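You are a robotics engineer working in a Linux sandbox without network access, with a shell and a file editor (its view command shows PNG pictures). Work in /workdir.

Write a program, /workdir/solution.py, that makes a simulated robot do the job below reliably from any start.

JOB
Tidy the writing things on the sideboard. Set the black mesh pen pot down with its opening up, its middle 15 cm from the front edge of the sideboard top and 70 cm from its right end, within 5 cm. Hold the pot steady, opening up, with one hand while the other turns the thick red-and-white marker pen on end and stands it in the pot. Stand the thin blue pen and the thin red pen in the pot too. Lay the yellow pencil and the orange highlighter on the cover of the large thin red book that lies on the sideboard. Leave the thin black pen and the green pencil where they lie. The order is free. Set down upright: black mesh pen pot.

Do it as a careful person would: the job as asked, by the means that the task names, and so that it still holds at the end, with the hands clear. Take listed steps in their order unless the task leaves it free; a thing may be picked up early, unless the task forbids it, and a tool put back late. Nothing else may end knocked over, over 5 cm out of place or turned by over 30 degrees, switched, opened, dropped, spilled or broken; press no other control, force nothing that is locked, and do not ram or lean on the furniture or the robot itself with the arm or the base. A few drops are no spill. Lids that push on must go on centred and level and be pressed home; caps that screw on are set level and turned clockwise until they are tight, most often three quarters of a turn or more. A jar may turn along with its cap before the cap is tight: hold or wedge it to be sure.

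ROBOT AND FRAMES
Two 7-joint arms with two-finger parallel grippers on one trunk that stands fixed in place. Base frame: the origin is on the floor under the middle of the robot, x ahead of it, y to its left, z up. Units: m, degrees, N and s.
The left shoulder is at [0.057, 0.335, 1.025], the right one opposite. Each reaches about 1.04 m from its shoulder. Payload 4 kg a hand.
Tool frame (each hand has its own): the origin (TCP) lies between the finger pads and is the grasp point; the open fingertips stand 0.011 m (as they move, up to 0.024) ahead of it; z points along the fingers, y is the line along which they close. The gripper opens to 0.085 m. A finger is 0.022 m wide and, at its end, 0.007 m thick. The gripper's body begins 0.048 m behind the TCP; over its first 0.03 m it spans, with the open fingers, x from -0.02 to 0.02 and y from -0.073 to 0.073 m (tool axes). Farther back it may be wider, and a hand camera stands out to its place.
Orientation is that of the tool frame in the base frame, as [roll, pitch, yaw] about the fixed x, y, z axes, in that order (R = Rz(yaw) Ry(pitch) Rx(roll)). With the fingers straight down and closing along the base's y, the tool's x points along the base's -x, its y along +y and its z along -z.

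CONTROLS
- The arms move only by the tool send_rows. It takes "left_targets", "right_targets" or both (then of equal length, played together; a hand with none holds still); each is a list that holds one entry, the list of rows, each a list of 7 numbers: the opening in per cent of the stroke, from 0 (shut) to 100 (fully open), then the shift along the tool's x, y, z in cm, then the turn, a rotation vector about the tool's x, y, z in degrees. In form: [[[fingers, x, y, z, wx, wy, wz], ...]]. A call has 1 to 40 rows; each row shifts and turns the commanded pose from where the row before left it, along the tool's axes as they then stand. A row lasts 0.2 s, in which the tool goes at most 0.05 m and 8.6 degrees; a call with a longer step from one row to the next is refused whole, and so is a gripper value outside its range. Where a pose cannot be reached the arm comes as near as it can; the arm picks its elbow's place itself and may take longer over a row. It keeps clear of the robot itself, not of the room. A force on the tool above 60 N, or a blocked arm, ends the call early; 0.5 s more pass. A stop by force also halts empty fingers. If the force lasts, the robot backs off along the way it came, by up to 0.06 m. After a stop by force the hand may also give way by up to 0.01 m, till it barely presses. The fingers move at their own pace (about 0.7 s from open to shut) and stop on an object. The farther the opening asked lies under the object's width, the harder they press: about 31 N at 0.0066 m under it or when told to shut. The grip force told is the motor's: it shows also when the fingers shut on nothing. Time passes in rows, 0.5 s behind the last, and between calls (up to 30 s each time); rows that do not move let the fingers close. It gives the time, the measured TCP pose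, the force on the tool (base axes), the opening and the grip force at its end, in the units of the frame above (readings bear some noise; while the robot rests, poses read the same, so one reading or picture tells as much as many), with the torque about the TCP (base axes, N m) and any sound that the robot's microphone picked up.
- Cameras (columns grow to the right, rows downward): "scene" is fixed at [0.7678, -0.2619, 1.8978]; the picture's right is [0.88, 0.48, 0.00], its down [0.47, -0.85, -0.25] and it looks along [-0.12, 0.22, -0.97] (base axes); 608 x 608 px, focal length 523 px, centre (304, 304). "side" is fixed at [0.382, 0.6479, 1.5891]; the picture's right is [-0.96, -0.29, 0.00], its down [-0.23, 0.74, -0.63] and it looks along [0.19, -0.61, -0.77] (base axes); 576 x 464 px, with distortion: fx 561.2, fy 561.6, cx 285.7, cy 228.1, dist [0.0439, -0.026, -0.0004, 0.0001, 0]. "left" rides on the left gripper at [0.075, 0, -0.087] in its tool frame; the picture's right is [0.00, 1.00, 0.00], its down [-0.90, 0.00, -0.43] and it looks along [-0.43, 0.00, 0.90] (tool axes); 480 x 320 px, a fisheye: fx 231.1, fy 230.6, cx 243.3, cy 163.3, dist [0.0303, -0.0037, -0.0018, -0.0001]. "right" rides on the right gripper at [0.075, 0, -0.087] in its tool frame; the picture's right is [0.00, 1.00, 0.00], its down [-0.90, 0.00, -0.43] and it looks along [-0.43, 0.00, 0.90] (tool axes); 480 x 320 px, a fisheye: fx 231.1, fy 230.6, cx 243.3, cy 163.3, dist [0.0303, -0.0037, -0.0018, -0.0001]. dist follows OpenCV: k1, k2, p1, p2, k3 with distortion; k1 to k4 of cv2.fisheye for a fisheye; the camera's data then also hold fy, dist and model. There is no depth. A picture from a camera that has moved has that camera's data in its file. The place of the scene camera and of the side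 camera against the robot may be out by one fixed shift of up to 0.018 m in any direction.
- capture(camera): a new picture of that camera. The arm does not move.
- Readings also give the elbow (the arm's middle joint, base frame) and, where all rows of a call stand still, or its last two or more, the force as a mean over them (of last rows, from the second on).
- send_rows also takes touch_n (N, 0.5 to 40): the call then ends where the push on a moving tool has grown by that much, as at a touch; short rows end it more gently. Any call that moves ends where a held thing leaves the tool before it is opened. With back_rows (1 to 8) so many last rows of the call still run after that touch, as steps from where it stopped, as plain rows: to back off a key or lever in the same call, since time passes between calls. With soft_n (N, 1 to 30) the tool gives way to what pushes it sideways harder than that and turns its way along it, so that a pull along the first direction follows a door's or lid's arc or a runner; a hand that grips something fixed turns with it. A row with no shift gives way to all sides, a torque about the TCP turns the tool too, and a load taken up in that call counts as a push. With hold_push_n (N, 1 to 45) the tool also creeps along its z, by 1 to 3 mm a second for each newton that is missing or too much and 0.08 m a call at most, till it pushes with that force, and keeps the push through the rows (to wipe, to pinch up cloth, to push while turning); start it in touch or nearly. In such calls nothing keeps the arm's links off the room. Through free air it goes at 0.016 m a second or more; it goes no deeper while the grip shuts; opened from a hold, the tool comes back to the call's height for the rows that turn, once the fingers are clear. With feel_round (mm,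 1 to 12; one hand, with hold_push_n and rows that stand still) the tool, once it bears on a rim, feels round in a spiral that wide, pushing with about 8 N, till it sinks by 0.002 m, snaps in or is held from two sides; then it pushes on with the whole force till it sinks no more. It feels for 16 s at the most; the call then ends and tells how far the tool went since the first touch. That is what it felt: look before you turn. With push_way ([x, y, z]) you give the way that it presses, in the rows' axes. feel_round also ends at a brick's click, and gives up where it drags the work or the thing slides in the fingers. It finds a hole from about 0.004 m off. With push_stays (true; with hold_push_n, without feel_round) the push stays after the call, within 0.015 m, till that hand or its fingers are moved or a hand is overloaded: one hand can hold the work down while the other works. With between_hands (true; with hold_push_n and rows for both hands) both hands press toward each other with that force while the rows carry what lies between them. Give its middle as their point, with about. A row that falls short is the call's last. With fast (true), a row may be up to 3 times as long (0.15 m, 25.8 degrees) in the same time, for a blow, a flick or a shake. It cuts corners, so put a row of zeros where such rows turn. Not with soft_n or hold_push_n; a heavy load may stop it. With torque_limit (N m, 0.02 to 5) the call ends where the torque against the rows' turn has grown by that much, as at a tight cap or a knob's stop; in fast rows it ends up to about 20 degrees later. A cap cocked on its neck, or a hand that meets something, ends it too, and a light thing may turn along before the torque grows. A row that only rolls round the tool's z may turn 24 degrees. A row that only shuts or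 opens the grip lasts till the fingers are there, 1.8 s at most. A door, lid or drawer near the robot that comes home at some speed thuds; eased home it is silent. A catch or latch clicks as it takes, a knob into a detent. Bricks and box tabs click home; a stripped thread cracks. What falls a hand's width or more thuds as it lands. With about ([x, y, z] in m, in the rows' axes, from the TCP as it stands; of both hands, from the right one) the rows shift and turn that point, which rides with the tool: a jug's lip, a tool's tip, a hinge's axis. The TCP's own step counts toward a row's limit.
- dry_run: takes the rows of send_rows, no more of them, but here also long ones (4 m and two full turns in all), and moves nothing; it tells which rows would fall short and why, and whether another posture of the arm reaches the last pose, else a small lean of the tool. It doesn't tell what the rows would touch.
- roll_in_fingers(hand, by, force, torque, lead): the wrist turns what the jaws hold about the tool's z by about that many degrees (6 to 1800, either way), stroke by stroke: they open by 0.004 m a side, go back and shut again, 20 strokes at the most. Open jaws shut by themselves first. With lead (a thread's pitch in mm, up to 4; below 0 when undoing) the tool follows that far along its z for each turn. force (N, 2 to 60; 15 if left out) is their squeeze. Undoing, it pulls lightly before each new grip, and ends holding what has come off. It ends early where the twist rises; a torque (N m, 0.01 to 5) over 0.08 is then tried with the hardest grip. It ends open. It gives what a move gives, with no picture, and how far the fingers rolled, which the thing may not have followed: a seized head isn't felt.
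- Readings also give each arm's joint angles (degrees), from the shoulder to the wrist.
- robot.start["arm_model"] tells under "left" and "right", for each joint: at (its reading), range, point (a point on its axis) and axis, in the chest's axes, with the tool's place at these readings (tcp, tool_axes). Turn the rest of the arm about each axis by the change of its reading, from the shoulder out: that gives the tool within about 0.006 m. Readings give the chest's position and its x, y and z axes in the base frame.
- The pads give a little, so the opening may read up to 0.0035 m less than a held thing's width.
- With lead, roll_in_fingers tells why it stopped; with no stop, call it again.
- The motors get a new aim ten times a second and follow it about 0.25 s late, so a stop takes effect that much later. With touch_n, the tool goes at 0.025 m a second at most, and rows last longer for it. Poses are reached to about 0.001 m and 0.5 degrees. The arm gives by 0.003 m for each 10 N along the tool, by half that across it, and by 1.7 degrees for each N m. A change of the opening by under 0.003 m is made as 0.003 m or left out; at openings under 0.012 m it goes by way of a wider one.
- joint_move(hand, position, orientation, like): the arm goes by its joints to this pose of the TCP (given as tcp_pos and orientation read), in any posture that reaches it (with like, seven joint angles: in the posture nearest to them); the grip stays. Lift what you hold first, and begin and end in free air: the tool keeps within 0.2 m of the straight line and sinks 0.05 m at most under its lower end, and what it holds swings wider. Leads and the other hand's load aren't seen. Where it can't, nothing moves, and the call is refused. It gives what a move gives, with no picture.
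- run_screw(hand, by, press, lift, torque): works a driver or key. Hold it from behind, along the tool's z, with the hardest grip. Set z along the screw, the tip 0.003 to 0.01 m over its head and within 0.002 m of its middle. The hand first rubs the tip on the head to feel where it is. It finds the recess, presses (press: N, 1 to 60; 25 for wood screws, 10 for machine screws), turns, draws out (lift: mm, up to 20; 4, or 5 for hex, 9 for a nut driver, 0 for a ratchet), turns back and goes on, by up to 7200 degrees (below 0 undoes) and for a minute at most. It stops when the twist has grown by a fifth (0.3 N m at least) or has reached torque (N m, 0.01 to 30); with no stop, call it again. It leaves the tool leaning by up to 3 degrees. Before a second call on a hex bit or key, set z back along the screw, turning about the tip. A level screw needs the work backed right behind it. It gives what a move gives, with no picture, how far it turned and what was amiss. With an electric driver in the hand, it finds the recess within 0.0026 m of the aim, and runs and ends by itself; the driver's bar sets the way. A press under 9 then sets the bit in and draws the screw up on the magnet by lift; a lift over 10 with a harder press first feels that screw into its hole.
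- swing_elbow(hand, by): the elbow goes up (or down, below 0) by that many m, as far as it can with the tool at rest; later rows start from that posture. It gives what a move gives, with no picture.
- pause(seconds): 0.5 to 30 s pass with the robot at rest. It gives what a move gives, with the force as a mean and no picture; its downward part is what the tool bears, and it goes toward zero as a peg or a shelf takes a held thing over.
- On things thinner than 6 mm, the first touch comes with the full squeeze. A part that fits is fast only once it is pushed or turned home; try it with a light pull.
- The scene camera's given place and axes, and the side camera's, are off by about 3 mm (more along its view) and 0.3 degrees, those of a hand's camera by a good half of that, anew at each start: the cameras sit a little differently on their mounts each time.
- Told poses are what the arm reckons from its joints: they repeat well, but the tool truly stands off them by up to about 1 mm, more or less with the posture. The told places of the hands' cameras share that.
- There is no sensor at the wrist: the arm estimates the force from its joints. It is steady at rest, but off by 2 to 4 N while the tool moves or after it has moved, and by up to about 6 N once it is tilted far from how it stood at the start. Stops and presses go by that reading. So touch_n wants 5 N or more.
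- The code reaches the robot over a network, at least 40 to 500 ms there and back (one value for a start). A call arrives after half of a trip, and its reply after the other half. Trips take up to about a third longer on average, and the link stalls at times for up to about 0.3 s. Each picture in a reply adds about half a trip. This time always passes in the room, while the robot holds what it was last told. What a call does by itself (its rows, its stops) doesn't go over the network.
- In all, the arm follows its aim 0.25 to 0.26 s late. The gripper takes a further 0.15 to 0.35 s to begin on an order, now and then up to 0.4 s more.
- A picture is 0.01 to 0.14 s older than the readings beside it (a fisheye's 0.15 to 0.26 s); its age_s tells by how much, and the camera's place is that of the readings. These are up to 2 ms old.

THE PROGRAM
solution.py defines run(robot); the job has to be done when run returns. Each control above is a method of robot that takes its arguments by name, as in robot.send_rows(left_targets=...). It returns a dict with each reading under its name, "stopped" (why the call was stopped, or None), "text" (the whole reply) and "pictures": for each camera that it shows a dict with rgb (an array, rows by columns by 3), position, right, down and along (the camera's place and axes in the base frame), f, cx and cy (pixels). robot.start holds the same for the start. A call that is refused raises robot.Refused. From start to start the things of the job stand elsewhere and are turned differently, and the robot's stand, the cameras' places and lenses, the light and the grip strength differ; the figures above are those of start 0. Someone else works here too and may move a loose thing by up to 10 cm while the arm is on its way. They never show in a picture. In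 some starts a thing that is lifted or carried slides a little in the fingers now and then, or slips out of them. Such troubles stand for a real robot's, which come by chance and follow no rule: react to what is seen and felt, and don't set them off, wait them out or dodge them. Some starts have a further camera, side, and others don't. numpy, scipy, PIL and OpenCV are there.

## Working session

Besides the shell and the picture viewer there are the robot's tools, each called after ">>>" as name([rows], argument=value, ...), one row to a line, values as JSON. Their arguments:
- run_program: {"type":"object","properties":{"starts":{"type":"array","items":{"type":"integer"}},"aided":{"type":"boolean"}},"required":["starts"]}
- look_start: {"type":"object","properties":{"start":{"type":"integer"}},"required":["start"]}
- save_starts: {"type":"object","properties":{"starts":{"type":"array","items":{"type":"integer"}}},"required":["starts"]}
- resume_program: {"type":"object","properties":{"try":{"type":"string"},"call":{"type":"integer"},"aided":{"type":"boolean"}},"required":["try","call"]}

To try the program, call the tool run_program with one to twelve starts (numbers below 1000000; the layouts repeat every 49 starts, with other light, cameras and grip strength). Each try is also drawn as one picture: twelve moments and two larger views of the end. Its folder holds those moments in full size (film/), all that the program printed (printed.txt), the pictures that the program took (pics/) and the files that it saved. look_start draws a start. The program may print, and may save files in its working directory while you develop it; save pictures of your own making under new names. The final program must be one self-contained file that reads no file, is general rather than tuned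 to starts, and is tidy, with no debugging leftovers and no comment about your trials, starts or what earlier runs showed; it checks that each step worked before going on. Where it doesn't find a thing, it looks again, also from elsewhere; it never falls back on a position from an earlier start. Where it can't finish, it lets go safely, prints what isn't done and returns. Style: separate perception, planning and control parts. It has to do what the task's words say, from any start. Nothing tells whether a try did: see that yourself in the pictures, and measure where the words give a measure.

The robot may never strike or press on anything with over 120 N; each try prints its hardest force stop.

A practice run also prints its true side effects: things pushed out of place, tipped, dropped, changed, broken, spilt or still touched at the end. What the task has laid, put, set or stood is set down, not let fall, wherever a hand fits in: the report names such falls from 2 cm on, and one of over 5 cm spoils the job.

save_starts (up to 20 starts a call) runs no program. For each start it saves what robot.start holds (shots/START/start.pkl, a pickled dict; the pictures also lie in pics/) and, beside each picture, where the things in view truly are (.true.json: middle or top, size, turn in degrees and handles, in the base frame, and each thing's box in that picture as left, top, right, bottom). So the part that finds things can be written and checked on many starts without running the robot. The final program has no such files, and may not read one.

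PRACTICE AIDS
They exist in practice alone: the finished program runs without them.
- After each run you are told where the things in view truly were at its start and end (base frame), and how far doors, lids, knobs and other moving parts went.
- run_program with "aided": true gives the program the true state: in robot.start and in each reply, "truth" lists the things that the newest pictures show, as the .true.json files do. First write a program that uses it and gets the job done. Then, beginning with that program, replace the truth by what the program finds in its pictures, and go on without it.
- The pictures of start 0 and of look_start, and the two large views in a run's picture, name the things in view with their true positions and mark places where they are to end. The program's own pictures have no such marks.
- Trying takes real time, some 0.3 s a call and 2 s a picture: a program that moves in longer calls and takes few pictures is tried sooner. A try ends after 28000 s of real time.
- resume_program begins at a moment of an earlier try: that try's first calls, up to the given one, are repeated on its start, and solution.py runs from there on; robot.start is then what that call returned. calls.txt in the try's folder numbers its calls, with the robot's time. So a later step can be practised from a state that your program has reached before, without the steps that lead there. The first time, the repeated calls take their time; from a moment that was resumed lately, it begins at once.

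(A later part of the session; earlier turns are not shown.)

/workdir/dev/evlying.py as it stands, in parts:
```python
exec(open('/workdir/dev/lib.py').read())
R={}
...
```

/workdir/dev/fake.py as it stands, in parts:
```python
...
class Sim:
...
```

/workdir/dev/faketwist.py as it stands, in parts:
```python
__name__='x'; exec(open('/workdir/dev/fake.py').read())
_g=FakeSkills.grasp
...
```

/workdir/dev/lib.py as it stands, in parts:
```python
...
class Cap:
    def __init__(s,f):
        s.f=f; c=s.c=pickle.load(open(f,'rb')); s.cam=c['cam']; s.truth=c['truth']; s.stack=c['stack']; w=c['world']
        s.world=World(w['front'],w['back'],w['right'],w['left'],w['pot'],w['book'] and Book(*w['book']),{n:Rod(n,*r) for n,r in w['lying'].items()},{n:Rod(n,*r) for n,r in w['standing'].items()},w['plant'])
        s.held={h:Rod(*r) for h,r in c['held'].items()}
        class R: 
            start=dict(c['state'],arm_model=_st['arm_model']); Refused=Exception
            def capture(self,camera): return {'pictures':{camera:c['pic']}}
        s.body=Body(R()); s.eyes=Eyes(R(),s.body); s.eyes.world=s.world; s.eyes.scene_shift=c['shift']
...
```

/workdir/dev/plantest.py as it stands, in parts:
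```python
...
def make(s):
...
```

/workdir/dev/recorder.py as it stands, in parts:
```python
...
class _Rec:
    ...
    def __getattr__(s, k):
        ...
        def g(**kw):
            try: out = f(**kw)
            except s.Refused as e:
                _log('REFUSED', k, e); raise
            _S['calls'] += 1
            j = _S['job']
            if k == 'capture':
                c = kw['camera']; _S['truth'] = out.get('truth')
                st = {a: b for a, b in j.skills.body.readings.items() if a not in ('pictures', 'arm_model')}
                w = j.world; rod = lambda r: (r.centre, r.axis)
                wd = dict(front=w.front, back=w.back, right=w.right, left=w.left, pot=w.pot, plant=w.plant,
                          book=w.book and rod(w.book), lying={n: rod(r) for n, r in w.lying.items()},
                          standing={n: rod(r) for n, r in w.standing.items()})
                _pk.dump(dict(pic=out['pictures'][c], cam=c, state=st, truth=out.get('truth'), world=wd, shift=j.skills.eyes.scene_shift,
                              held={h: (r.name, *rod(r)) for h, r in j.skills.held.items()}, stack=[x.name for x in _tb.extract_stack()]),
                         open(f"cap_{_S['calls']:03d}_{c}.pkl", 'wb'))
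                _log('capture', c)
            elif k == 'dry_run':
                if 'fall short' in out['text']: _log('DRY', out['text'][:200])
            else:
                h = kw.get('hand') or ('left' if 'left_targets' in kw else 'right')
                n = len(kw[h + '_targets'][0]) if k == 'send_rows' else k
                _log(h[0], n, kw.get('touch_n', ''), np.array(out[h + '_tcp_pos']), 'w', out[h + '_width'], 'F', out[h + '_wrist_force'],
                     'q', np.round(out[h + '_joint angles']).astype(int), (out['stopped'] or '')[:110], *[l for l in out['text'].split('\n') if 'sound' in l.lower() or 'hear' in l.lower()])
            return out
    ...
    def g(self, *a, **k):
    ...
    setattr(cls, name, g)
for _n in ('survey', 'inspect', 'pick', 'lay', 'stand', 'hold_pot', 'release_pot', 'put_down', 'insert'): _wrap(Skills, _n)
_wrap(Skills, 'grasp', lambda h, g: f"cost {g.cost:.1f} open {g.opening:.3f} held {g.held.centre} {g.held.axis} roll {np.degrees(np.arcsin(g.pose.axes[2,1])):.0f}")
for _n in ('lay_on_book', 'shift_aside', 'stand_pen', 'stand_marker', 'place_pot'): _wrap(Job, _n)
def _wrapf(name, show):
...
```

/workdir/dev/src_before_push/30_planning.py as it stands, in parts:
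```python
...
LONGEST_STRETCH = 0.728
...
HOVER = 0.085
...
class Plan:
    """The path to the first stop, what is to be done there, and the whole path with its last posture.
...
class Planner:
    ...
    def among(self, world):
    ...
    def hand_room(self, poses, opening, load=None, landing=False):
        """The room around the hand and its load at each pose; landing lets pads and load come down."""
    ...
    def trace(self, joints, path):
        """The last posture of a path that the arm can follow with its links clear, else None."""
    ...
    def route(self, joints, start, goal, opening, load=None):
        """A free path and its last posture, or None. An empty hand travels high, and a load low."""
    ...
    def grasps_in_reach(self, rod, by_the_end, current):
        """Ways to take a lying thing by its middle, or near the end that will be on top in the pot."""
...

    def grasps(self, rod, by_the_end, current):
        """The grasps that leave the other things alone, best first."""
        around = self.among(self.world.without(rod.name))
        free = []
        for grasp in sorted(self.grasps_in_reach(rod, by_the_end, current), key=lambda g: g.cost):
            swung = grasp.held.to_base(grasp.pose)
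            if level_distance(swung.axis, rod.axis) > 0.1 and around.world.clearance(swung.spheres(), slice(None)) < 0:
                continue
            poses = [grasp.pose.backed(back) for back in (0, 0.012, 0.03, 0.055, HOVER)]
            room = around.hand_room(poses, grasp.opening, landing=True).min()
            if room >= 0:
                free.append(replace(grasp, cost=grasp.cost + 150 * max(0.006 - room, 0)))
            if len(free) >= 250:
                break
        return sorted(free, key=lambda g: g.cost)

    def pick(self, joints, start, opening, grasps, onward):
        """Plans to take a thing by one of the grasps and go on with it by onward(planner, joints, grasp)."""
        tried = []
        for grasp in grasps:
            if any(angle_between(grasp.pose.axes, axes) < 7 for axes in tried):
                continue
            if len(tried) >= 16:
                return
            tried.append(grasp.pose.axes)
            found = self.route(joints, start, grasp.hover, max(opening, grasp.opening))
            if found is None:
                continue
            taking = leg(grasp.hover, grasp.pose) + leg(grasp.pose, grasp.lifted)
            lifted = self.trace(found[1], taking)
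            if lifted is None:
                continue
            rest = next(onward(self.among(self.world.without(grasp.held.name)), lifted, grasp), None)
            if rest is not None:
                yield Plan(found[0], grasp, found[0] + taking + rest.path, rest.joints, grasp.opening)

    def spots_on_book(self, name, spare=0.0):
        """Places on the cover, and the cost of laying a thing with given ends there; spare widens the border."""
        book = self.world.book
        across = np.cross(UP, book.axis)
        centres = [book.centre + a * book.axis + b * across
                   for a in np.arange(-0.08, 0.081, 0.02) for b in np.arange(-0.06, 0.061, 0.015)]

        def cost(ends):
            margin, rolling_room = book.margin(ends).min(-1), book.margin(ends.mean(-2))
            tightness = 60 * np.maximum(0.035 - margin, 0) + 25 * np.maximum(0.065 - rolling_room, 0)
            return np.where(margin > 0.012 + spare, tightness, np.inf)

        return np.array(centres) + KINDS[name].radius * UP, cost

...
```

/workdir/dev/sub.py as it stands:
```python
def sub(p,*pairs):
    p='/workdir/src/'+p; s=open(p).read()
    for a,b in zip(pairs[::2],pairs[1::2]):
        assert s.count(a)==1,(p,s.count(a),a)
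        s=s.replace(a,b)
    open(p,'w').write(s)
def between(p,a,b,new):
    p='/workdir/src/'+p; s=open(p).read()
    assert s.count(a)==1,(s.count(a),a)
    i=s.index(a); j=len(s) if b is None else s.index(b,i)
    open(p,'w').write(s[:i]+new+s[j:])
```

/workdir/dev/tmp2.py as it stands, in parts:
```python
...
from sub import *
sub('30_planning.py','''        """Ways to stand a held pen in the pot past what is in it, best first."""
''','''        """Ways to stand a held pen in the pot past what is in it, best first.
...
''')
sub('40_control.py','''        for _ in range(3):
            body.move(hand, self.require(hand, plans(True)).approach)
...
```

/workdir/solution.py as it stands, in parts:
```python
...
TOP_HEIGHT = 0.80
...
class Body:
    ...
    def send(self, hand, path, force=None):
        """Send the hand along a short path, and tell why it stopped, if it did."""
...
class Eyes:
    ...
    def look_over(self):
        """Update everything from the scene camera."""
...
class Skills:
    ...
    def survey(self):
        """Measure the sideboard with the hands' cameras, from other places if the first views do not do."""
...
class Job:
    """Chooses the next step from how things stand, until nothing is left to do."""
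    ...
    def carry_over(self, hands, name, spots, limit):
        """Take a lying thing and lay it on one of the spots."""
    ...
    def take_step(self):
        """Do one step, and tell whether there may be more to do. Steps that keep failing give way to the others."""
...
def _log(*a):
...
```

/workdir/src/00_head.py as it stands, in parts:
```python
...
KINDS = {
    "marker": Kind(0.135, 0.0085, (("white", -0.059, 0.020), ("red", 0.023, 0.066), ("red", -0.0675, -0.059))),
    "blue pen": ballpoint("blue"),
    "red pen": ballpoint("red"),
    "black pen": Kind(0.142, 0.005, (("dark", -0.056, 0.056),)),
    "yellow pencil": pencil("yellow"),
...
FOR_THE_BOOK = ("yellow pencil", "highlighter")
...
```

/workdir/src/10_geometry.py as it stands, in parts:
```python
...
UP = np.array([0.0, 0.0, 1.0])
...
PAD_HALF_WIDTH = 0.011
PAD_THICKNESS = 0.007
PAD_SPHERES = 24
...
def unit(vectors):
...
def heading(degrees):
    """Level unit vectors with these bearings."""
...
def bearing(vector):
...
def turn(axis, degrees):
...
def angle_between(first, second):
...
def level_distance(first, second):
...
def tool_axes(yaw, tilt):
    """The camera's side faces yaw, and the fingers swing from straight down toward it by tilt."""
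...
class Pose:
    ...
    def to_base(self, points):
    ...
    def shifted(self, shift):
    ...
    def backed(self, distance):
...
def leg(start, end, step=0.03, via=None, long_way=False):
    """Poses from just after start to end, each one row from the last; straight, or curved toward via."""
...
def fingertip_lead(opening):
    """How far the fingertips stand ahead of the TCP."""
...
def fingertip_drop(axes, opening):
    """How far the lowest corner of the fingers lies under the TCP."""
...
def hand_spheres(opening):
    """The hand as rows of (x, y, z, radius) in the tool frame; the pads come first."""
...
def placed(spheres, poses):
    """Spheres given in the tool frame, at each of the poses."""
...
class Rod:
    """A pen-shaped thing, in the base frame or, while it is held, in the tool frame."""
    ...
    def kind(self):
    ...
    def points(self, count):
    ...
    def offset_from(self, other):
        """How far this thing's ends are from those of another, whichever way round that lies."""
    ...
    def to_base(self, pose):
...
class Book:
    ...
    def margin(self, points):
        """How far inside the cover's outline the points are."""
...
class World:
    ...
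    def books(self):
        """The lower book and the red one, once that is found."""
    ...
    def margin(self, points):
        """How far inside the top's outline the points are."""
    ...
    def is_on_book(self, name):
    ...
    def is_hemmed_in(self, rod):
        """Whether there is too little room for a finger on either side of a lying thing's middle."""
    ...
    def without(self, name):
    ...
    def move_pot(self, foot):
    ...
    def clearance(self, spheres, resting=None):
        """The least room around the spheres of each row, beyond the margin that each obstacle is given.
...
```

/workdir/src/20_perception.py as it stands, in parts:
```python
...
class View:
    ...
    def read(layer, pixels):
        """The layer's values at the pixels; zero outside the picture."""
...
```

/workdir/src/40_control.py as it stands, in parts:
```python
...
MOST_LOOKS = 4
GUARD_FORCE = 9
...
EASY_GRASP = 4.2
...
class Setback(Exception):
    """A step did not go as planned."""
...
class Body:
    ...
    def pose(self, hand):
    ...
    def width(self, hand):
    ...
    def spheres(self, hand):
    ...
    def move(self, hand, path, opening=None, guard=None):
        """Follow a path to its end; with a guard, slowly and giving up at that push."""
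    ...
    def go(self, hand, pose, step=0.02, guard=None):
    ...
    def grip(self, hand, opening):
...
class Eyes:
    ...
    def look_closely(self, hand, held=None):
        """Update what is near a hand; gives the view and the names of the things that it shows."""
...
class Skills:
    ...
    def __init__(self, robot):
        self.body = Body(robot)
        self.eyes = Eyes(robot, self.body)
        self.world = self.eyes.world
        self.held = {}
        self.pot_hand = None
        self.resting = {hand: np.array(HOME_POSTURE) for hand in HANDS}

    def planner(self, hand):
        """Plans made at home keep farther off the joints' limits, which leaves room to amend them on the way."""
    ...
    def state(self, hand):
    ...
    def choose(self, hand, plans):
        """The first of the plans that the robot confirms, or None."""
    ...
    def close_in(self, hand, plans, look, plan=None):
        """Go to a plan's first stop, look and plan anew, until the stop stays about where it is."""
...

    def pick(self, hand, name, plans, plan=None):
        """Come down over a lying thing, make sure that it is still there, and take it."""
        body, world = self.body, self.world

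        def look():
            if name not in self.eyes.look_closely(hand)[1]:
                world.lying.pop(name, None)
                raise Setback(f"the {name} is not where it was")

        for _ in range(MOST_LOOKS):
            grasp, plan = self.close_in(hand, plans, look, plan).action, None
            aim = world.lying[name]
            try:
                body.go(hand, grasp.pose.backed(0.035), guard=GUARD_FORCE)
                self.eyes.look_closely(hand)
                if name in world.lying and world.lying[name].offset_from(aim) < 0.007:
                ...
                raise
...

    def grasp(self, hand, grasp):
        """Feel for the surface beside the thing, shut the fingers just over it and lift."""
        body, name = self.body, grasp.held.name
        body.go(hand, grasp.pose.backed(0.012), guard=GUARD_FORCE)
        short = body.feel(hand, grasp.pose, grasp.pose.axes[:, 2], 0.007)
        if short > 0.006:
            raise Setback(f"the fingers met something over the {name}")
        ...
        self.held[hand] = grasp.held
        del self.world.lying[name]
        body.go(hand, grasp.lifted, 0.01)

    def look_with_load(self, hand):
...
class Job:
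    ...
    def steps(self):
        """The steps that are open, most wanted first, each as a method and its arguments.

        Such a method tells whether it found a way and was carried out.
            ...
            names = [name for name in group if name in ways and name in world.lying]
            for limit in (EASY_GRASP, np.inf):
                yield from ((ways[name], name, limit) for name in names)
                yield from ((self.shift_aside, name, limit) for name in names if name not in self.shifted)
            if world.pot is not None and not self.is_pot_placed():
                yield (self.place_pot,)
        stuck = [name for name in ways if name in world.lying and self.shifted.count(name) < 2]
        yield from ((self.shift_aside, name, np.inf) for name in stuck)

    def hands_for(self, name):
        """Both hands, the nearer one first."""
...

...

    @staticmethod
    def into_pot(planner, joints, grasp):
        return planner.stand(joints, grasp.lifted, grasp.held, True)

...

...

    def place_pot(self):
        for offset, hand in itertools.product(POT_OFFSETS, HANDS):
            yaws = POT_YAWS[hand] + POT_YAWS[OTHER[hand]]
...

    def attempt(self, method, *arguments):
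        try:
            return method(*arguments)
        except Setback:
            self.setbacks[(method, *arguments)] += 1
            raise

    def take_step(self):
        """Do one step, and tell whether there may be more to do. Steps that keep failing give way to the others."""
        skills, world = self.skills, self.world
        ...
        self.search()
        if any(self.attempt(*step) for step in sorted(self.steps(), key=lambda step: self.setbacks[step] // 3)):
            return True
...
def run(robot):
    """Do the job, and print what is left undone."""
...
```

```bash
cd /workdir && export OMP_NUM_THREADS=1 && cat > /tmp/e3.py <<'E'
exec(open('/workdir/dev/sub.py').read())
sub('30_planning.py','''    def spots_on_book(self, name, spare=0.0):''','''    def sliding_distance(self, rod, direction):
        """How far a lying thing has to slide in a direction to come free, or None if it meets something first."""
        world = self.world.without(rod.name)
        least_room = min(world.clearance(rod.spheres()), 0) - 0.002
        least_margin = min(world.margin(rod.centre), 0.05)
        for distance in np.arange(0.01, 0.16, 0.01):
            slid = replace(rod, centre=rod.centre + distance * direction)
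            if world.clearance(slid.spheres()) < least_room or world.margin(slid.centre) < least_margin:
                return None
            if distance > 0.025 and not world.is_hemmed_in(replace(slid, centre=slid.centre + 0.01 * direction)):
                return distance
        return None

    def strokes(self, rod):
        """Ways to push a lying thing by its end with shut fingers, as costs and the poses to go through.

        The fingers come down behind the end and a little to the open side, and may then pass close by what hems it in.
        """
        for flip, swerve in itertools.product((0, 180), (0, 7, -7, 14, -14)):
            along = heading(bearing(rod.axis) + flip + swerve)
            distance = self.sliding_distance(rod, along)
            if distance is None:
                continue
            across = np.cross(UP, along)
            end = min(rod.points(2), key=lambda point: point @ along) - rod.kind.radius * UP
            for yaw, lean, aside in itertools.product((0, 90, 180, 270), range(-45, 46, 15), np.arange(-8, 9, 2) / 1000):
                axes = turn(across, lean) @ tool_axes(bearing(along) + yaw, 0)
                overlap = (PAD_HALF_WIDTH if yaw % 180 else PAD_THICKNESS) - abs(aside)
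                tip = end + (fingertip_drop(axes, 0) + 0.0015) * UP - fingertip_lead(0) * axes[:, 2] * (1, 1, 0)
                stops = ((-0.04, 2 * aside), (-0.02, aside), (distance - 0.01, aside))
                poses = [Pose(tip + ahead * along + off * across, axes) for ahead, off in stops]
                if overlap > 0.0025 and max(map(self.arm.stretch, poses)) < LONGEST_STRETCH:
                    yield 10 * distance + abs(swerve) / 10 + abs(lean) / 30 + 0.006 / overlap, poses

    def push(self, joints, start, opening, rod):
        """Plans to push a lying thing along the top to where there is room to take it."""
        around, tried = self.among(self.world.without(rod.name)), []
        for _, (first, second, last) in sorted(self.strokes(rod), key=lambda stroke: stroke[0]):
            above = first.backed(0.06)
            descent = leg(above, first, 0.015)
            stroke = leg(first, second, 0.01) + leg(second, last, 0.01)
            if any(angle_between(first.axes, axes) < 10 for axes in tried) or \\
                    min(self.hand_room(descent, 0.0).min(), around.hand_room(stroke, 0.0).min()) < -0.003:
                continue
            if len(tried) >= 12:
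                return
            tried.append(first.axes)
            found = self.route(joints, start, above, opening)
            rest = descent + stroke + leg(last, last.backed(HOVER), 0.02)
            end = None if found is None else self.trace(found[1], rest)
            if end is not None:
                yield Plan(found[0], descent + stroke, found[0] + rest, end, 0.0)

    def spots_on_book(self, name, spare=0.0):''')
sub('40_control.py','''        self.pot_hand = None
        self.resting''','''        self.pot_hand = None
        self.misses = Counter()
        self.resting''',
'''    def pick(self, hand, name, plans, plan=None):
        """Come down over a lying thing, make sure that it is still there, and take it."""
        body, world = self.body, self.world

        def look():
            if name not in self.eyes.look_closely(hand)[1]:
                world.lying.pop(name, None)
                raise Setback(f"the {name} is not where it was")

        for _ in range(MOST_LOOKS):
            grasp, plan = self.close_in(hand, plans, look, plan).action, None
''','''    def look_for(self, hand, name):
        if name not in self.eyes.look_closely(hand)[1]:
            self.world.lying.pop(name, None)
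            raise Setback(f"the {name} is not where it was")

    def pick(self, hand, name, plans, plan=None):
        """Come down over a lying thing, make sure that it is still there, and take it."""
        body, world = self.body, self.world
        for _ in range(MOST_LOOKS):
            grasp, plan = self.close_in(hand, plans, partial(self.look_for, hand, name), plan).action, None
''',
'''        body, name = self.body, grasp.held.name
        body.go(hand, grasp.pose.backed(0.012), guard=GUARD_FORCE)
''','''        body, name = self.body, grasp.held.name
        self.misses[name] += 1
        body.go(hand, grasp.pose.backed(0.012), guard=GUARD_FORCE)
''','''        del self.world.lying[name]
        body.go(hand, grasp.lifted, 0.01)
''','''        del self.world.lying[name], self.misses[name]
        body.go(hand, grasp.lifted, 0.01)

    def push_plans(self, hand, name):
        return self.planner(hand).push(*self.state(hand), self.body.width(hand), self.world.lying[name])

    def push(self, hand, name, plan):
        """Push a lying thing by its end, and see that it has moved."""
        body, lying = self.body, self.world.lying
        plans, look = partial(self.push_plans, hand, name), partial(self.look_for, hand, name)
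        stroke = self.close_in(hand, plans, look, plan).action
        before = lying[name]
        self.misses.pop(name, None)
        body.move(hand, stroke, guard=GUARD_FORCE)
        body.go(hand, stroke[-1].backed(HOVER))
        self.eyes.look_closely(hand)
        if name in lying and lying[name].offset_from(before) < 0.01:
            raise Setback(f"the {name} has not moved")
''',
'''        """The steps that are open, most wanted first, each as a method and its arguments.
''','''        """The steps that are open, most wanted first, each as a method, the thing and further arguments.
''',
'''            for limit in (EASY_GRASP, np.inf):
                yield from ((ways[name], name, limit) for name in names)
                yield from ((self.shift_aside, name, limit) for name in names if name not in self.shifted)
''','''            yield from ((self.push_free, name) for name in names if self.skills.misses[name] >= 2)
            for limit in (EASY_GRASP, np.inf):
                yield from ((ways[name], name, limit) for name in names)
                yield from ((self.shift_aside, name, limit) for name in names if name not in self.shifted)
            yield from ((self.push_free, name) for name in names if world.is_hemmed_in(world.lying[name]))
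''','''                yield (self.place_pot,)
''','''                yield self.place_pot, "pot"
''','''    def place_pot(self):
''','''    def place_pot(self, _):
''',
'''    @staticmethod
    def into_pot(''','''    def push_free(self, name):
        """Push a thing that the fingers do not get round to where they can."""
        for hand in self.hands_for(name):
            plan = self.skills.choose(hand, self.skills.push_plans(hand, name))
            if plan is not None:
                self.skills.push(hand, name, plan)
                return True
        return False

    @staticmethod
    def into_pot(''',
'''    def attempt(self, method, *arguments):
        try:
            return method(*arguments)
        except Setback:
            self.setbacks[(method, *arguments)] += 1
''','''    def attempt(self, method, name, *arguments):
        try:
            return method(name, *arguments)
        except Setback:
            self.setbacks[name] += 1
''','''Steps that keep failing give way to the others."""''','''A thing with many setbacks gives way to the others."""''',
'''self.setbacks[step] // 3''','''self.setbacks[step[1]] // 3''')
s=open('/workdir/dev/recorder.py').read()
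s=s.replace("'put_down', 'insert')","'put_down', 'insert', 'push')").replace("'stand_marker', 'place_pot')","'stand_marker', 'place_pot', 'push_free')").replace("plant=w.plant,","plant=w.plant, lower=w.lower_book_turn,")
open('/workdir/dev/recorder.py','w').write(s)
s=open('/workdir/dev/lib.py').read()
s=s.replace("w['plant'])\n","w['plant'],w.get('lower',7.5))\n")
open('/workdir/dev/lib.py','w').write(s)
E
python /tmp/e3.py && cat dev/fake.py dev/evfalse.py dev/evlying.py dev/build.sh
```

```text
# kinematic stand-in for the robot: runs the real Job/Skills/Planner with true places. fake.py [-m seed] layouts...
_main=__name__; __name__='x'; exec(open('/workdir/dev/plantest.py').read()); __name__=_main
import os
if os.environ.get('PATCH'): exec(os.environ['PATCH'])
class Sim:
    def __init__(s,layout,rng=None):
        s.w,s.start=make(layout); s.log=[]; s.rng=rng; s.carry={}; s.spare=99; s.j2=99; s.wall=9; s.moved=set(); s.resets=0
    def disturb(s,name):
        if s.rng is None or name in s.moved or s.rng.random()>0.4: s.moved.add(name); return
        s.moved.add(name); w=s.w
        for _ in range(200):
            d=heading(s.rng.uniform(0,360))*s.rng.uniform(0.04,0.1)
            if name=='pot':
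                f=w.pot+d
                if w.margin(f)>0.05 and w.book.margin(f)<-0.07 and all(r.distance(f)>0.05 for r in w.lying.values()): w.move_pot(f); s.log.append('*pot'); return
            else:
                r=w.lying[name]; r=Rod(name,r.centre+d,heading(bearing(r.axis)+s.rng.uniform(-15,15))); P=r.points(15)
                if w.margin(P).min()>0.005 and w.book.margin(P).max()<-0.02 and np.linalg.norm((P-w.pot)[:,:2],axis=1).min()>0.055 and all(o.distance(P).min()>0.012 for n,o in w.lying.items() if n!=name) and cKDTree(w.plant).query(P[:,:2])[0].min()>0.0:
                    w.lying[name]=r; s.log.append('*'+name[:3]); return
class FakeBody(Body):
    def __init__(s,sim):
        super().__init__(sim); s.sim=sim; s.readings=dict(s.readings); s.q={h:np.array(s.readings[h+'_joint angles']) for h in HANDS}; s.wd={h:STROKE for h in HANDS}
    def pose(s,h): return s.arms[h].forward(s.q[h])[0]
    def joints(s,h): return s.q[h]
    def width(s,h): return s.wd[h]
    def can_follow(s,h,path): return True
    def send(s,h,path,force=None):
        for r in rows_along(s.pose(h),path,0): assert np.linalg.norm(r[1:4])<=5 and np.linalg.norm(r[4:])<=8.6,r
        sim=s.sim; w=sim.w; arm=s.arms[h]
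        for p in path:
            q=arm.follow(s.q[h],[p],1)
            if q is None: sim.log.append('SHORT'); break
            s.q[h]=q=q[0]; sim.spare=min(sim.spare,np.minimum(q-arm.limits[:,0],arm.limits[:,1]-q)[[0,1,2,4,5,6]].min()); sim.j2=min(sim.j2,q[1])
            sp=arm.link_spheres(q); sim.wall=min(sim.wall,(w.left-sp[:,1]-sp[:,3]).min())
        P=s.pose(h); a=s.asked[h]; c=sim.carry.get(h)
        if isinstance(c,Rod) and a>0:
            r=sim.carry.pop(h).to_base(P)
            if abs(r.axis[2])>0.7:
                up=r.axis*np.sign(r.axis[2]); foot=r.centre-up*r.kind.length/2; d=unit(w.pot+0.098*UP+heading(bearing(up))*(0.0365-r.kind.radius)-foot)
                w.standing[r.name]=Rod(r.name,foot+d*r.kind.length/2,d)
            else: w.lying[r.name]=r
        elif c=='pot':
            w.move_pot(pot_under(P))
            if a>0.08: del sim.carry[h]
        elif c is None and a==0:
            n=min(w.lying,key=lambda n:w.lying[n].distance(P.position)); r=w.lying.pop(n).to_tool(P); sim.carry[h]=r
        elif c is None and a==POT_GRIP_OPENING: sim.carry[h]='pot'
        c=sim.carry.get(h); s.wd[h]=a if c is None else 0.078 if c=='pot' else 2*c.kind.radius
    def feel(s,h,pose,direction,beyond): s.send(h,leg(s.pose(h),pose)); return 0.0
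    def swing(s,h,pose,like):
        if abs(s.q[h][4])>100 and s.q[h][5]<0 or s.q[h][1]<-15: s.sim.log.append('flip')
        q0=np.array(like,float); arm=s.arms[h]; s.sim.resets+=1
        s.q[h]=arm.follow(q0,leg(arm.forward(q0)[0],pose),1)[-1]; return True
class FakeEyes(Eyes):
    def __init__(s,sim,body): s.sim=sim; s.body=body; s.world=World(0,0,0,0); s.scene=None; s.sync()
    def sync(s):
        for k,v in vars(s.sim.w).items(): setattr(s.world,k,dict(v) if isinstance(v,dict) else v)
        return {'pot',*s.world.lying}
    def look_over(s): s.sync()
    def look_closely(s,h,held=None):
        P=s.body.pose(h).position
        if held is None and h not in s.sim.carry:
            for n,r in list(s.sim.w.lying.items()):
                if n in FOR_THE_BOOK+FOR_THE_POT and r.distance(P)<0.06 and s.sim.w.book.margin(r.centre)<0 and n==s.sim.target: s.sim.disturb(n)
            if s.sim.target=='pot': s.sim.disturb('pot')
        return None,s.sync()
    def look_into_pot(s,*a,**k): s.sync()
def find_held(view,tool,held): return held,1.0
class FakeSkills(Skills):
    def __init__(s,sim):
        s.sim=sim; s.body=FakeBody(sim); s.eyes=FakeEyes(sim,s.body); s.world=s.eyes.world; s.held={}; s.pot_hand=None; s.resting={}; sim.target=None
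    def survey(s):
        for h in HANDS: s.settle(h)
        s.sim.log=[]; s.sim.resets=0; s.sim.spare=s.sim.j2=99
    def inspect(s,*a): pass
    def pick(s,h,name,*a): s.sim.target=name; super().pick(h,name,*a); s.sim.target=None
    def grasp(s,h,g): s.sim.log.append(f'{g.held.name[:3]}:{h[0]}{g.cost:.1f}'); super().grasp(h,g)
    def lay(s,h,spots):
        n=s.held[h].name; super().lay(h,spots); m=s.world.book.margin(s.world.lying[n].points(2)).min(); s.sim.log.append(f'm{m*1000:.0f}' if m>0 else 'ASIDE')
    def hold_pot(s,h,plan): s.sim.target='pot'; super().hold_pot(h,plan); s.sim.target=None; s.sim.log.append(f'pot:{h[0]}{bearing(s.body.pose(h).axes[:,2]):.0f}')
    def travel(s,h,goal):
        ok=super().travel(h,goal)
        if not ok: s.sim.log.append('noroute')
        return ok
Skills=FakeSkills
if __name__=='__main__':
    args=sys.argv[1:]; seed=None
    if args[:1]==['-m']: seed=int(args[1]); args=args[2:]
    _p=print
    for L in [int(a) for a in args] or range(49):
        sim=Sim(L,None if seed is None else np.random.default_rng(seed*100+L)); t=time.process_time()
        print=lambda *a: sim.log.append('['+str(a[0])[:60]+']')
        run(sim); sim.log=[x for x in sim.log if 'are tidied' not in x]
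        _p(f'{L:2d} {time.process_time()-t:3.0f}s sp{sim.spare:.0f} j2 {sim.j2:.0f} wall{sim.wall*100:.0f} rs{sim.resets}',' '.join(sim.log),flush=True)
import pickle,glob,sys,numpy as np
N={'marker':'marker pen'}
for d in sorted(glob.glob('/workdir/runs/0*_start*')):
    if int(d.split('/')[-1][:3])<int(sys.argv[1]): continue
    out={}
    fs=sorted(glob.glob(d+'/cap_*.pkl'),key=lambda f:int(f.split('cap_')[1].split('_')[0]))
    cs=[pickle.load(open(f,'rb')) for f in fs]
    ref={}
    for c in cs:
        for t in c['truth'] or []:
            if 'centre' in t and t['name'] in('pen','pencil') and abs(t['yaw']+90)<0.5 and t['centre'][2]<0.81:
                top=[x for x in c['truth'] if x['name']=='sideboard top']
                if top and t['centre'][0]-top[0]['top'][0]>0.13: ref.setdefault('black pen' if t['name']=='pen' else 'green pencil',np.array(t['centre']))
    for f,c in zip(fs,cs):
        n=int(f.split('cap_')[1].split('_')[0])
        if 'survey' in c['stack']: continue
        for name in('black pen','green pencil'):
            r=c['world']['lying'].get(name)
            if r is None: out.setdefault(name+' missing',[]).append(n)
            elif name in ref and np.linalg.norm(r[0]-ref[name])>0.025: out.setdefault(name+' at '+str(np.round(r[0],2)),[]).append(n)
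    if out: print(d.split('/')[-1],{k:(v[0],v[-1],len(v)) for k,v in out.items()})
exec(open('/workdir/dev/lib.py').read())
R={}
for run in sys.argv[1:]:
  for c in caps(int(run))[:90]:
    if c.world.book is None: continue
    v=c.view().hiding(c.world.tall_spheres())
    for n,last in c.world.lying.items():
        if n in('black pen','green pencil') or (c.cam!='scene' and not v.is_close(last.centre)): continue
        r,q=find_lying(v,c.world,n,last.centre)
        if r is None or q<ROD_FOUND: continue
        t=c.true(n,r.centre)
        if t is None: continue
        sh=v.share_seen(r.points(15))
        if sh<0.85: continue
        e=(r.centre-t['centre'])*1000; 
        R.setdefault((n,c.cam=='scene'),[]).append((e@r.axis,e@np.cross(UP,r.axis),wrapped(2*(bearing(r.axis)-t['yaw']))/2,q))
for k,a in sorted(R.items()):
    a=np.array(a); print(k,len(a),'mean',a.mean(0),'sd',a.std(0),'max',np.abs(a).max(0)[:3],'minq %.2f'%a[:,3].min())
#!/bin/bash
# build.sh [dev]: concatenate src into solution.py
cd /workdir
python - "$1" <<'P'
import sys,glob
s='\n\n\n'.join(open(f).read().strip('\n') for f in sorted(glob.glob('src/[0-9]*.py')))+'\n'
if sys.argv[1]=='dev': s+=open('dev/recorder.py').read()
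open('solution.py','w').write(s)
P
python -m py_compile solution.py; python -m pyflakes solution.py 2>/dev/null; wc -l solution.py
```

```bash
cd /workdir && export OMP_NUM_THREADS=1 && cat dev/plantest.py | head -40; python - <<'E'
s=open('/workdir/dev/fake.py').read()
s=s.replace("s.pot_hand=None; s.resting={}","s.pot_hand=None; s.misses=Counter(); s.resting={}")
s=s.replace("s.w,s.start=make(layout);","s.w,s.start=make(layout); s.w.lower_book_turn=7.5; s.pushing=None;")
s=s.replace("        elif c is None and a==0:\n","""        elif sim.pushing:
            if force:
                r=w.lying[sim.pushing]; d=(path[-1].position-path[-2].position); d=unit(d*(1,1,0)); tip=P.position+fingertip_lead(0)*P.axes[:,2]
                rear=min(r.points(2),key=lambda p:p@d); w.lying[r.name]=replace(r,centre=r.centre+d*((tip-rear)@d+0.009))
        elif c is None and a==0:
""")
s=s.replace("    def grasp(s,h,g):","""    def push(s,h,name,plan):
        s.sim.pushing=name; c=s.world.lying[name].centre
        try: super().push(h,name,plan)
        finally: s.body.grip(h,0.04); s.sim.pushing=None
        s.sim.log.append(f'PUSH:{h[0]}{np.round(100*(s.world.lying[name].centre-c)[:2])}')
    def grasp(s,h,g):""")
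open('/workdir/dev/fake.py','w').write(s)
E
cat > dev/fakehem.py <<'E'
_m=__name__; __name__='x'; exec(open('/workdir/dev/fake.py').read())
_p=print
for seed in range(int(sys.argv[1]),int(sys.argv[2])):
    rng=np.random.default_rng(seed); L=int(rng.integers(49)); sim=Sim(L); w=sim.w
    name=FOR_THE_BOOK[seed%2]; k=KINDS[name]; lo=w.books[0]; out=lo.axis*np.sign(lo.axis[1]); al=np.cross(UP,out)
    ang=rng.choice([0,0,rng.uniform(-25,25)]); gap=rng.choice([0,rng.uniform(0,0.015)]); pos=rng.uniform(-0.07,0.07)
    ax=heading(bearing(al)+ang); c=lo.centre+out*0.14+al*pos; c[2]=0.8+k.radius
    while max(b.margin(Rod(name,c,ax).points(60)).max() for b in w.books)>-k.radius-gap: c=c+out*0.0005
    w.lying={n:r for n,r in w.lying.items() if n in('black pen','green pencil')}; w.lying[name]=Rod(name,c,ax); w.move_pot(w.pot_goal)
    t=time.process_time(); print=lambda *a: sim.log.append('['+str(a[0])[:60]+']') if 'Not done' not in a[0] else None
    run(sim)
    _p(seed,L,f'x{lo.centre[0]:.2f} {name[:6]} ang{ang:.0f} gap{gap*1000:.0f} pos{pos*100:.0f} {time.process_time()-t:.0f}s','OK ' if w.is_on_book(name) else 'FAIL',' '.join(sim.log),flush=True)
E
timeout 560 python dev/fakehem.py 0 40
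```

```text
exec(open('/workdir/dev/lib.py').read())
def truth(th):
    top=np.array([t for t in th if t['name']=='sideboard top'][0]['top'])
    T={}
    for t in th:
        n={'marker pen':'marker','highlighter':'highlighter','pen pot':'pot'}.get(t['name'])
        if t['name']=='pen' and t['centre'][0]<top[0]+0.1: n='red pen' if 'blue pen' in T else 'blue pen'
        if t['name']=='pencil' and t['centre'][1]<top[1]+0.25: n='yellow pencil'
        if t['name']=='paperback' and t['size'][0]<0.011: n='book'
        if n: T[n]=(np.array(t['centre']),t['yaw'])
    T['black pen']=(top+[0.159,-0.088,0.005],-90);T['green pencil']=(top+[0.142,0.3,0.004],-90)
    return top,T
def make(s):
    st,th=load(s); top,T=truth(th)
    w=World(top[0]-0.21,top[0]+0.21,top[1]-0.7,top[1]+0.7,pot=np.array([*T['pot'][0][:2],0.8]),book=Book(np.array([*T['book'][0][:2],0.822]),heading(94.)))
    for n in KINDS: w.lying[n]=Rod(n,np.array([*T[n][0][:2],0.8+KINDS[n].radius]),heading(float(T[n][1])))
    g=plane_grid((-.13,-.13),(.13,.13),0,0.02).reshape(-1,3)[:,:2]; w.plant=g[np.linalg.norm(g,axis=1)<0.13]+top[:2]+(0.042,0.56)
    return w,st
if __name__=='__main__':
    for post in [(0,0,0,90,0,90,0),(-45,20,-45,90,15,85,0),(-60,25,-60,90,20,85,0),(-30,18,-30,88,10,80,0),(-75,25,-75,95,25,85,0)]:
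        for h in HANDS:
            P,pts,_=ARMS[h].forward(np.array(post,float)); print(post,h,P.position,'elbow',pts[3],'z',P.axes[:,2],'x',P.axes[:,0])
0 41 x0.68 yellow ang0 gap0 pos4 30s OK  yel:r6.2 m26
1 23 x0.68 highli ang0 gap2 pos-3 16s OK  hig:r2.9 m43
2 41 x0.68 yellow ang0 gap0 pos1 28s OK  [Setback: the yellow pencil has not moved] yel:r0.3 m42
3 39 x0.68 highli ang0 gap12 pos-6 3s OK  hig:r0.9 m39
4 35 x0.68 yellow ang1 gap15 pos2 6s OK  yel:r1.4 m32
5 32 x0.63 highli ang15 gap8 pos-6 2s OK  hig:r0.0 m44
6 21 x0.68 yellow ang0 gap6 pos7 11s OK  yel:r2.6 m42
7 46 x0.68 highli ang0 gap12 pos-3 4s OK  hig:r0.9 m39
8 35 x0.68 yellow ang0 gap5 pos5 23s OK  yel:r5.8 m27
9 20 x0.73 highli ang-11 gap9 pos3 2s OK  hig:r0.7 m39
10 38 x0.68 yellow ang-15 gap12 pos0 1s OK  yel:r0.0 m42
11 6 x0.68 highli ang0 gap9 pos-5 4s OK  hig:r0.9 m39
12 30 x0.73 yellow ang0 gap0 pos-2 22s OK  [Setback: the yellow pencil has not moved] yel:r0.0 m42
13 43 x0.63 highli ang18 gap12 pos-6 1s OK  hig:r0.0 m44
14 7 x0.73 yellow ang-7 gap0 pos2 21s OK  [Setback: the yellow pencil has not moved] yel:r0.5 m38
15 45 x0.68 highli ang16 gap0 pos1 3s OK  hig:r0.7 m44
16 26 x0.63 yellow ang0 gap1 pos2 31s OK  [Setback: the yellow pencil has not moved] yel:r0.0 m41
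17 36 x0.73 highli ang-17 gap8 pos-4 1s OK  hig:r0.0 m40
18 43 x0.63 yellow ang0 gap0 pos7 12s OK  yel:r2.7 m41
19 28 x0.73 highli ang0 gap4 pos-3 13s OK  hig:r2.5 m39
20 43 x0.63 yellow ang0 gap0 pos-1 30s OK  [Setback: the yellow pencil has not moved] yel:r0.0 m42
21 14 x0.63 highli ang5 gap0 pos2 19s OK  hig:r2.4 m40
22 37 x0.68 yellow ang0 gap0 pos-1 25s OK  [Setback: the yellow pencil has not moved] yel:r0.2 m42
23 1 x0.63 highli ang7 gap2 pos2 9s OK  hig:r1.6 m32
24 18 x0.68 yellow ang0 gap0 pos1 26s OK  [Setback: the yellow pencil has not moved] yel:r0.0 m42
25 24 x0.68 highli ang0 gap3 pos-7 6s OK  hig:r1.6 m39
26 42 x0.73 yellow ang0 gap0 pos4 19s OK  yel:r6.2 m26
27 0 x0.68 highli ang-9 gap2 pos6 14s OK  hig:r1.6 m39
28 32 x0.63 yellow ang19 gap11 pos-6 1s OK  yel:r0.0 m36
29 45 x0.68 highli ang0 gap8 pos-5 4s OK  hig:r1.2 m39
30 5 x0.68 yellow ang0 gap1 pos4 25s OK  [Setback: the yellow pencil has not moved] yel:r0.0 m42
31 26 x0.63 highli ang-22 gap0 pos2 2s OK  hig:r0.3 m41
32 43 x0.63 yellow ang0 gap0 pos3 29s OK  [Setback: the yellow pencil has not moved] yel:r0.2 m41
33 43 x0.63 highli ang0 gap0 pos1 39s OK  hig:r7.0 m39
34 3 x0.68 yellow ang0 gap0 pos-0 22s OK  [Setback: the yellow pencil has not moved] yel:r0.0 m42
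35 5 x0.68 highli ang0 gap0 pos-6 12s OK  hig:r2.5 m39
36 18 x0.68 yellow ang0 gap13 pos3 9s OK  yel:r2.0 m42
37 7 x0.73 highli ang8 gap1 pos-3 6s OK  hig:r1.2 m41
38 12 x0.63 yellow ang0 gap0 pos6 11s OK  yel:r3.1 m42
```

```bash
cd /workdir && export OMP_NUM_THREADS=1 && cat > /tmp/e4.py <<'E'
exec(open('/workdir/dev/sub.py').read())
between('30_planning.py','    def grasps(self, rod','    def pick(self, joints','''    def can_shut(self, grasp, rod):
        """Whether the pads come down beside the books, and the thing is free to swing into line between them."""
        swung = grasp.held.to_base(grasp.pose)
        if level_distance(swung.axis, rod.axis) > 0.1 and self.world.clearance(swung.spheres(), slice(None)) < 0:
            return False
        pads = np.vstack([hand_spheres(opening)[:PAD_SPHERES] for opening in (grasp.opening, 2 * rod.kind.radius)])
        return self.world.clearance(placed(pads, [grasp.pose.shifted(0.0035 * UP)])[0]) >= 0

    def grasps(self, rod, by_the_end, current):
        """The grasps that leave the other things alone, best first."""
        around = self.among(self.world.without(rod.name))
        free = []
        for grasp in sorted(self.grasps_in_reach(rod, by_the_end, current), key=lambda g: g.cost):
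            if not around.can_shut(grasp, rod):
                continue
            poses = [grasp.pose.backed(back) for back in (0, 0.012, 0.03, 0.055, HOVER)]
            room = around.hand_room(poses, grasp.opening, landing=True).min()
            if room >= 0:
                free.append(replace(grasp, cost=grasp.cost + 150 * max(0.006 - room, 0)))
            if len(free) >= 250:
                break
        return sorted(free, key=lambda g: g.cost)

''')
sub('40_control.py','''        body, lying = self.body, self.world.lying
''','''        body, world = self.body, self.world
''','''        before = lying[name]
''','''        before = world.lying[name]
''','''        if name in lying and lying[name].offset_from(before) < 0.01:''','''        if name in world.lying and world.lying[name].offset_from(before) < 0.01:''')
E
python /tmp/e4.py; timeout 570 python dev/fakehem.py 0 40
```

```text
0 41 x0.68 yellow ang0 gap0 pos4 11s OK  PUSH:r[-7. -1.] yel:r0.3 m42
1 23 x0.68 highli ang0 gap2 pos-3 11s OK  hig:r4.0 m39 flip
2 41 x0.68 yellow ang0 gap0 pos1 11s OK  PUSH:r[-10.  -2.] yel:r0.3 m42
3 39 x0.68 highli ang0 gap12 pos-6 4s OK  hig:r2.3 m39
4 35 x0.68 yellow ang1 gap15 pos2 4s OK  yel:r1.4 m32
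5 32 x0.63 highli ang15 gap8 pos-6 2s OK  hig:r0.5 m44
6 21 x0.68 yellow ang0 gap6 pos7 8s OK  yel:r6.9 m11
7 46 x0.68 highli ang0 gap12 pos-3 4s OK  hig:r2.3 m39
8 35 x0.68 yellow ang0 gap5 pos5 11s OK  PUSH:r[-6. -1.] yel:r0.3 m42
9 20 x0.73 highli ang-11 gap9 pos3 2s OK  hig:r0.7 m39
10 38 x0.68 yellow ang-15 gap12 pos0 1s OK  yel:r0.0 m42
11 6 x0.68 highli ang0 gap9 pos-5 5s OK  hig:r3.0 m39
12 30 x0.73 yellow ang0 gap0 pos-2 11s OK  PUSH:r[-14.  -3.] yel:r0.3 m42
13 43 x0.63 highli ang18 gap12 pos-6 2s OK  hig:r0.2 m44
14 7 x0.73 yellow ang-7 gap0 pos2 9s OK  PUSH:r[14.  3.] yel:r0.5 m38
15 45 x0.68 highli ang16 gap0 pos1 3s OK  hig:r0.8 m44
16 26 x0.63 yellow ang0 gap1 pos2 11s OK  PUSH:r[-10.  -2.] yel:r0.3 m42
17 36 x0.73 highli ang-17 gap8 pos-4 2s OK  hig:r0.2 m40
18 43 x0.63 yellow ang0 gap0 pos7 13s OK  PUSH:r[-5. -1.] yel:r0.3 m42
19 28 x0.73 highli ang0 gap4 pos-3 4s OK  hig:r3.7 m39
20 43 x0.63 yellow ang0 gap0 pos-1 13s OK  PUSH:r[11.  2.] yel:r0.0 m42
21 14 x0.63 highli ang5 gap0 pos2 7s OK  hig:r3.4 m40
22 37 x0.68 yellow ang0 gap0 pos-1 10s OK  PUSH:r[-12.  -2.] yel:r0.3 m42
23 1 x0.63 highli ang7 gap2 pos2 7s OK  hig:r2.3 m41
24 18 x0.68 yellow ang0 gap0 pos1 12s OK  PUSH:r[-11.  -2.] yel:r0.3 m42
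25 24 x0.68 highli ang0 gap3 pos-7 5s OK  hig:r3.7 m39
26 42 x0.73 yellow ang0 gap0 pos4 9s OK  PUSH:r[-7. -1.] yel:r0.3 m42
27 0 x0.68 highli ang-9 gap2 pos6 7s OK  hig:r2.8 m39
28 32 x0.63 yellow ang19 gap11 pos-6 1s OK  yel:r0.0 m36
29 45 x0.68 highli ang0 gap8 pos-5 5s OK  hig:r3.7 m39
30 5 x0.68 yellow ang0 gap1 pos4 11s OK  PUSH:r[-8. -2.] yel:r0.2 m41
31 26 x0.63 highli ang-22 gap0 pos2 2s OK  hig:r0.4 m41
32 43 x0.63 yellow ang0 gap0 pos3 12s OK  PUSH:r[-9. -2.] yel:r0.3 m42
33 43 x0.63 highli ang0 gap0 pos1 20s OK  PUSH:r[-10.  -2.] hig:r0.5 m39
34 3 x0.68 yellow ang0 gap0 pos-0 10s OK  PUSH:r[-12.  -2.] yel:r0.3 m42
35 5 x0.68 highli ang0 gap0 pos-6 5s OK  hig:r3.7 m39
36 18 x0.68 yellow ang0 gap13 pos3 5s OK  yel:r2.2 m42
37 7 x0.73 highli ang8 gap1 pos-3 5s OK  hig:r2.7 m41
38 12 x0.63 yellow ang0 gap0 pos6 13s OK  PUSH:r[-5. -1.] yel:r0.3 m42
39 47 x0.73 highli ang0 gap0 pos1 14s OK  PUSH:r[-10.  -2.] hig:r0.5 m46
```

```bash
cd /workdir && export OMP_NUM_THREADS=1 && cat > dev/hem.py <<'E'


# ---------------------------------------------------------------- dev: wedge things against the lower book first
def _wedge(job, name, pos, gap):
    sk, w = job.skills, job.world
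    sk.rest(); sk.eyes.look_over()
    lo = w.books[0]; out = lo.axis * np.sign(lo.axis[1]); al = np.cross(UP, out); k = KINDS[name]
    edge = lo.centre + out * 0.14 + al * pos; edge[2] = TOP_HEIGHT + k.radius
    def spots(planner, n, spare=0):
        def cost(ends):
            return np.where(np.abs(unit(ends[..., 1, :] - ends[..., 0, :]) @ out) < 0.135, 0.0, np.inf)
        return np.array([edge + out * d for d in (0.045, 0.055)]), cost
    if not job.carry_over(['right'], name, spots, np.inf):
        print('no wedge', name); return
    rod = w.lying[name]; axes = tool_axes(bearing(al if al[0] > 0 else -al), 15)
    tip = rod.centre + (fingertip_drop(axes, 0) + 0.0015 - k.radius) * UP - fingertip_lead(0) * axes[:, 2] * (1, 1, 0)
    d = (rod.centre - edge) @ out
    a = Pose(tip + 0.028 * out, axes); b = Pose(tip - (d - 2 * k.radius - 0.007 - gap) * out, axes)
    sk.body.move('right', leg(sk.body.pose('right'), a.shifted(0.06 * UP), 0.02), 0.0)
    sk.body.go('right', a, 0.01, 9); sk.body.send('right', leg(a, b, 0.005), 7)
    sk.body.go('right', sk.body.pose('right').shifted(0.08 * UP + 0.01 * out), 0.01)
    _log('WEDGED', name, pos)
def _work(job):
    job.skills.survey()
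    rng = np.random.default_rng(int(1e6 * job.world.lying['highlighter'].centre[0]))
    steps = job.steps
    for name in FOR_THE_BOOK:
        try: _wedge(job, name, rng.uniform(-0.035, 0.035), 0.0)
        except Setback as e: print('wedge setback', e)
        job.steps = lambda: (s for s in steps() if s[1] == name)
        for _ in range(7):
            try:
                job.skills.rest(); job.skills.eyes.look_over()
                if job.world.is_on_book(name) or not job.take_step(): break
            except Setback as e: print('Setback:', e)
    job.skills.rest()
Job.work = _work
E
bash dev/build.sh dev && cat dev/hem.py >> solution.py
```

```text
2164 solution.py
```

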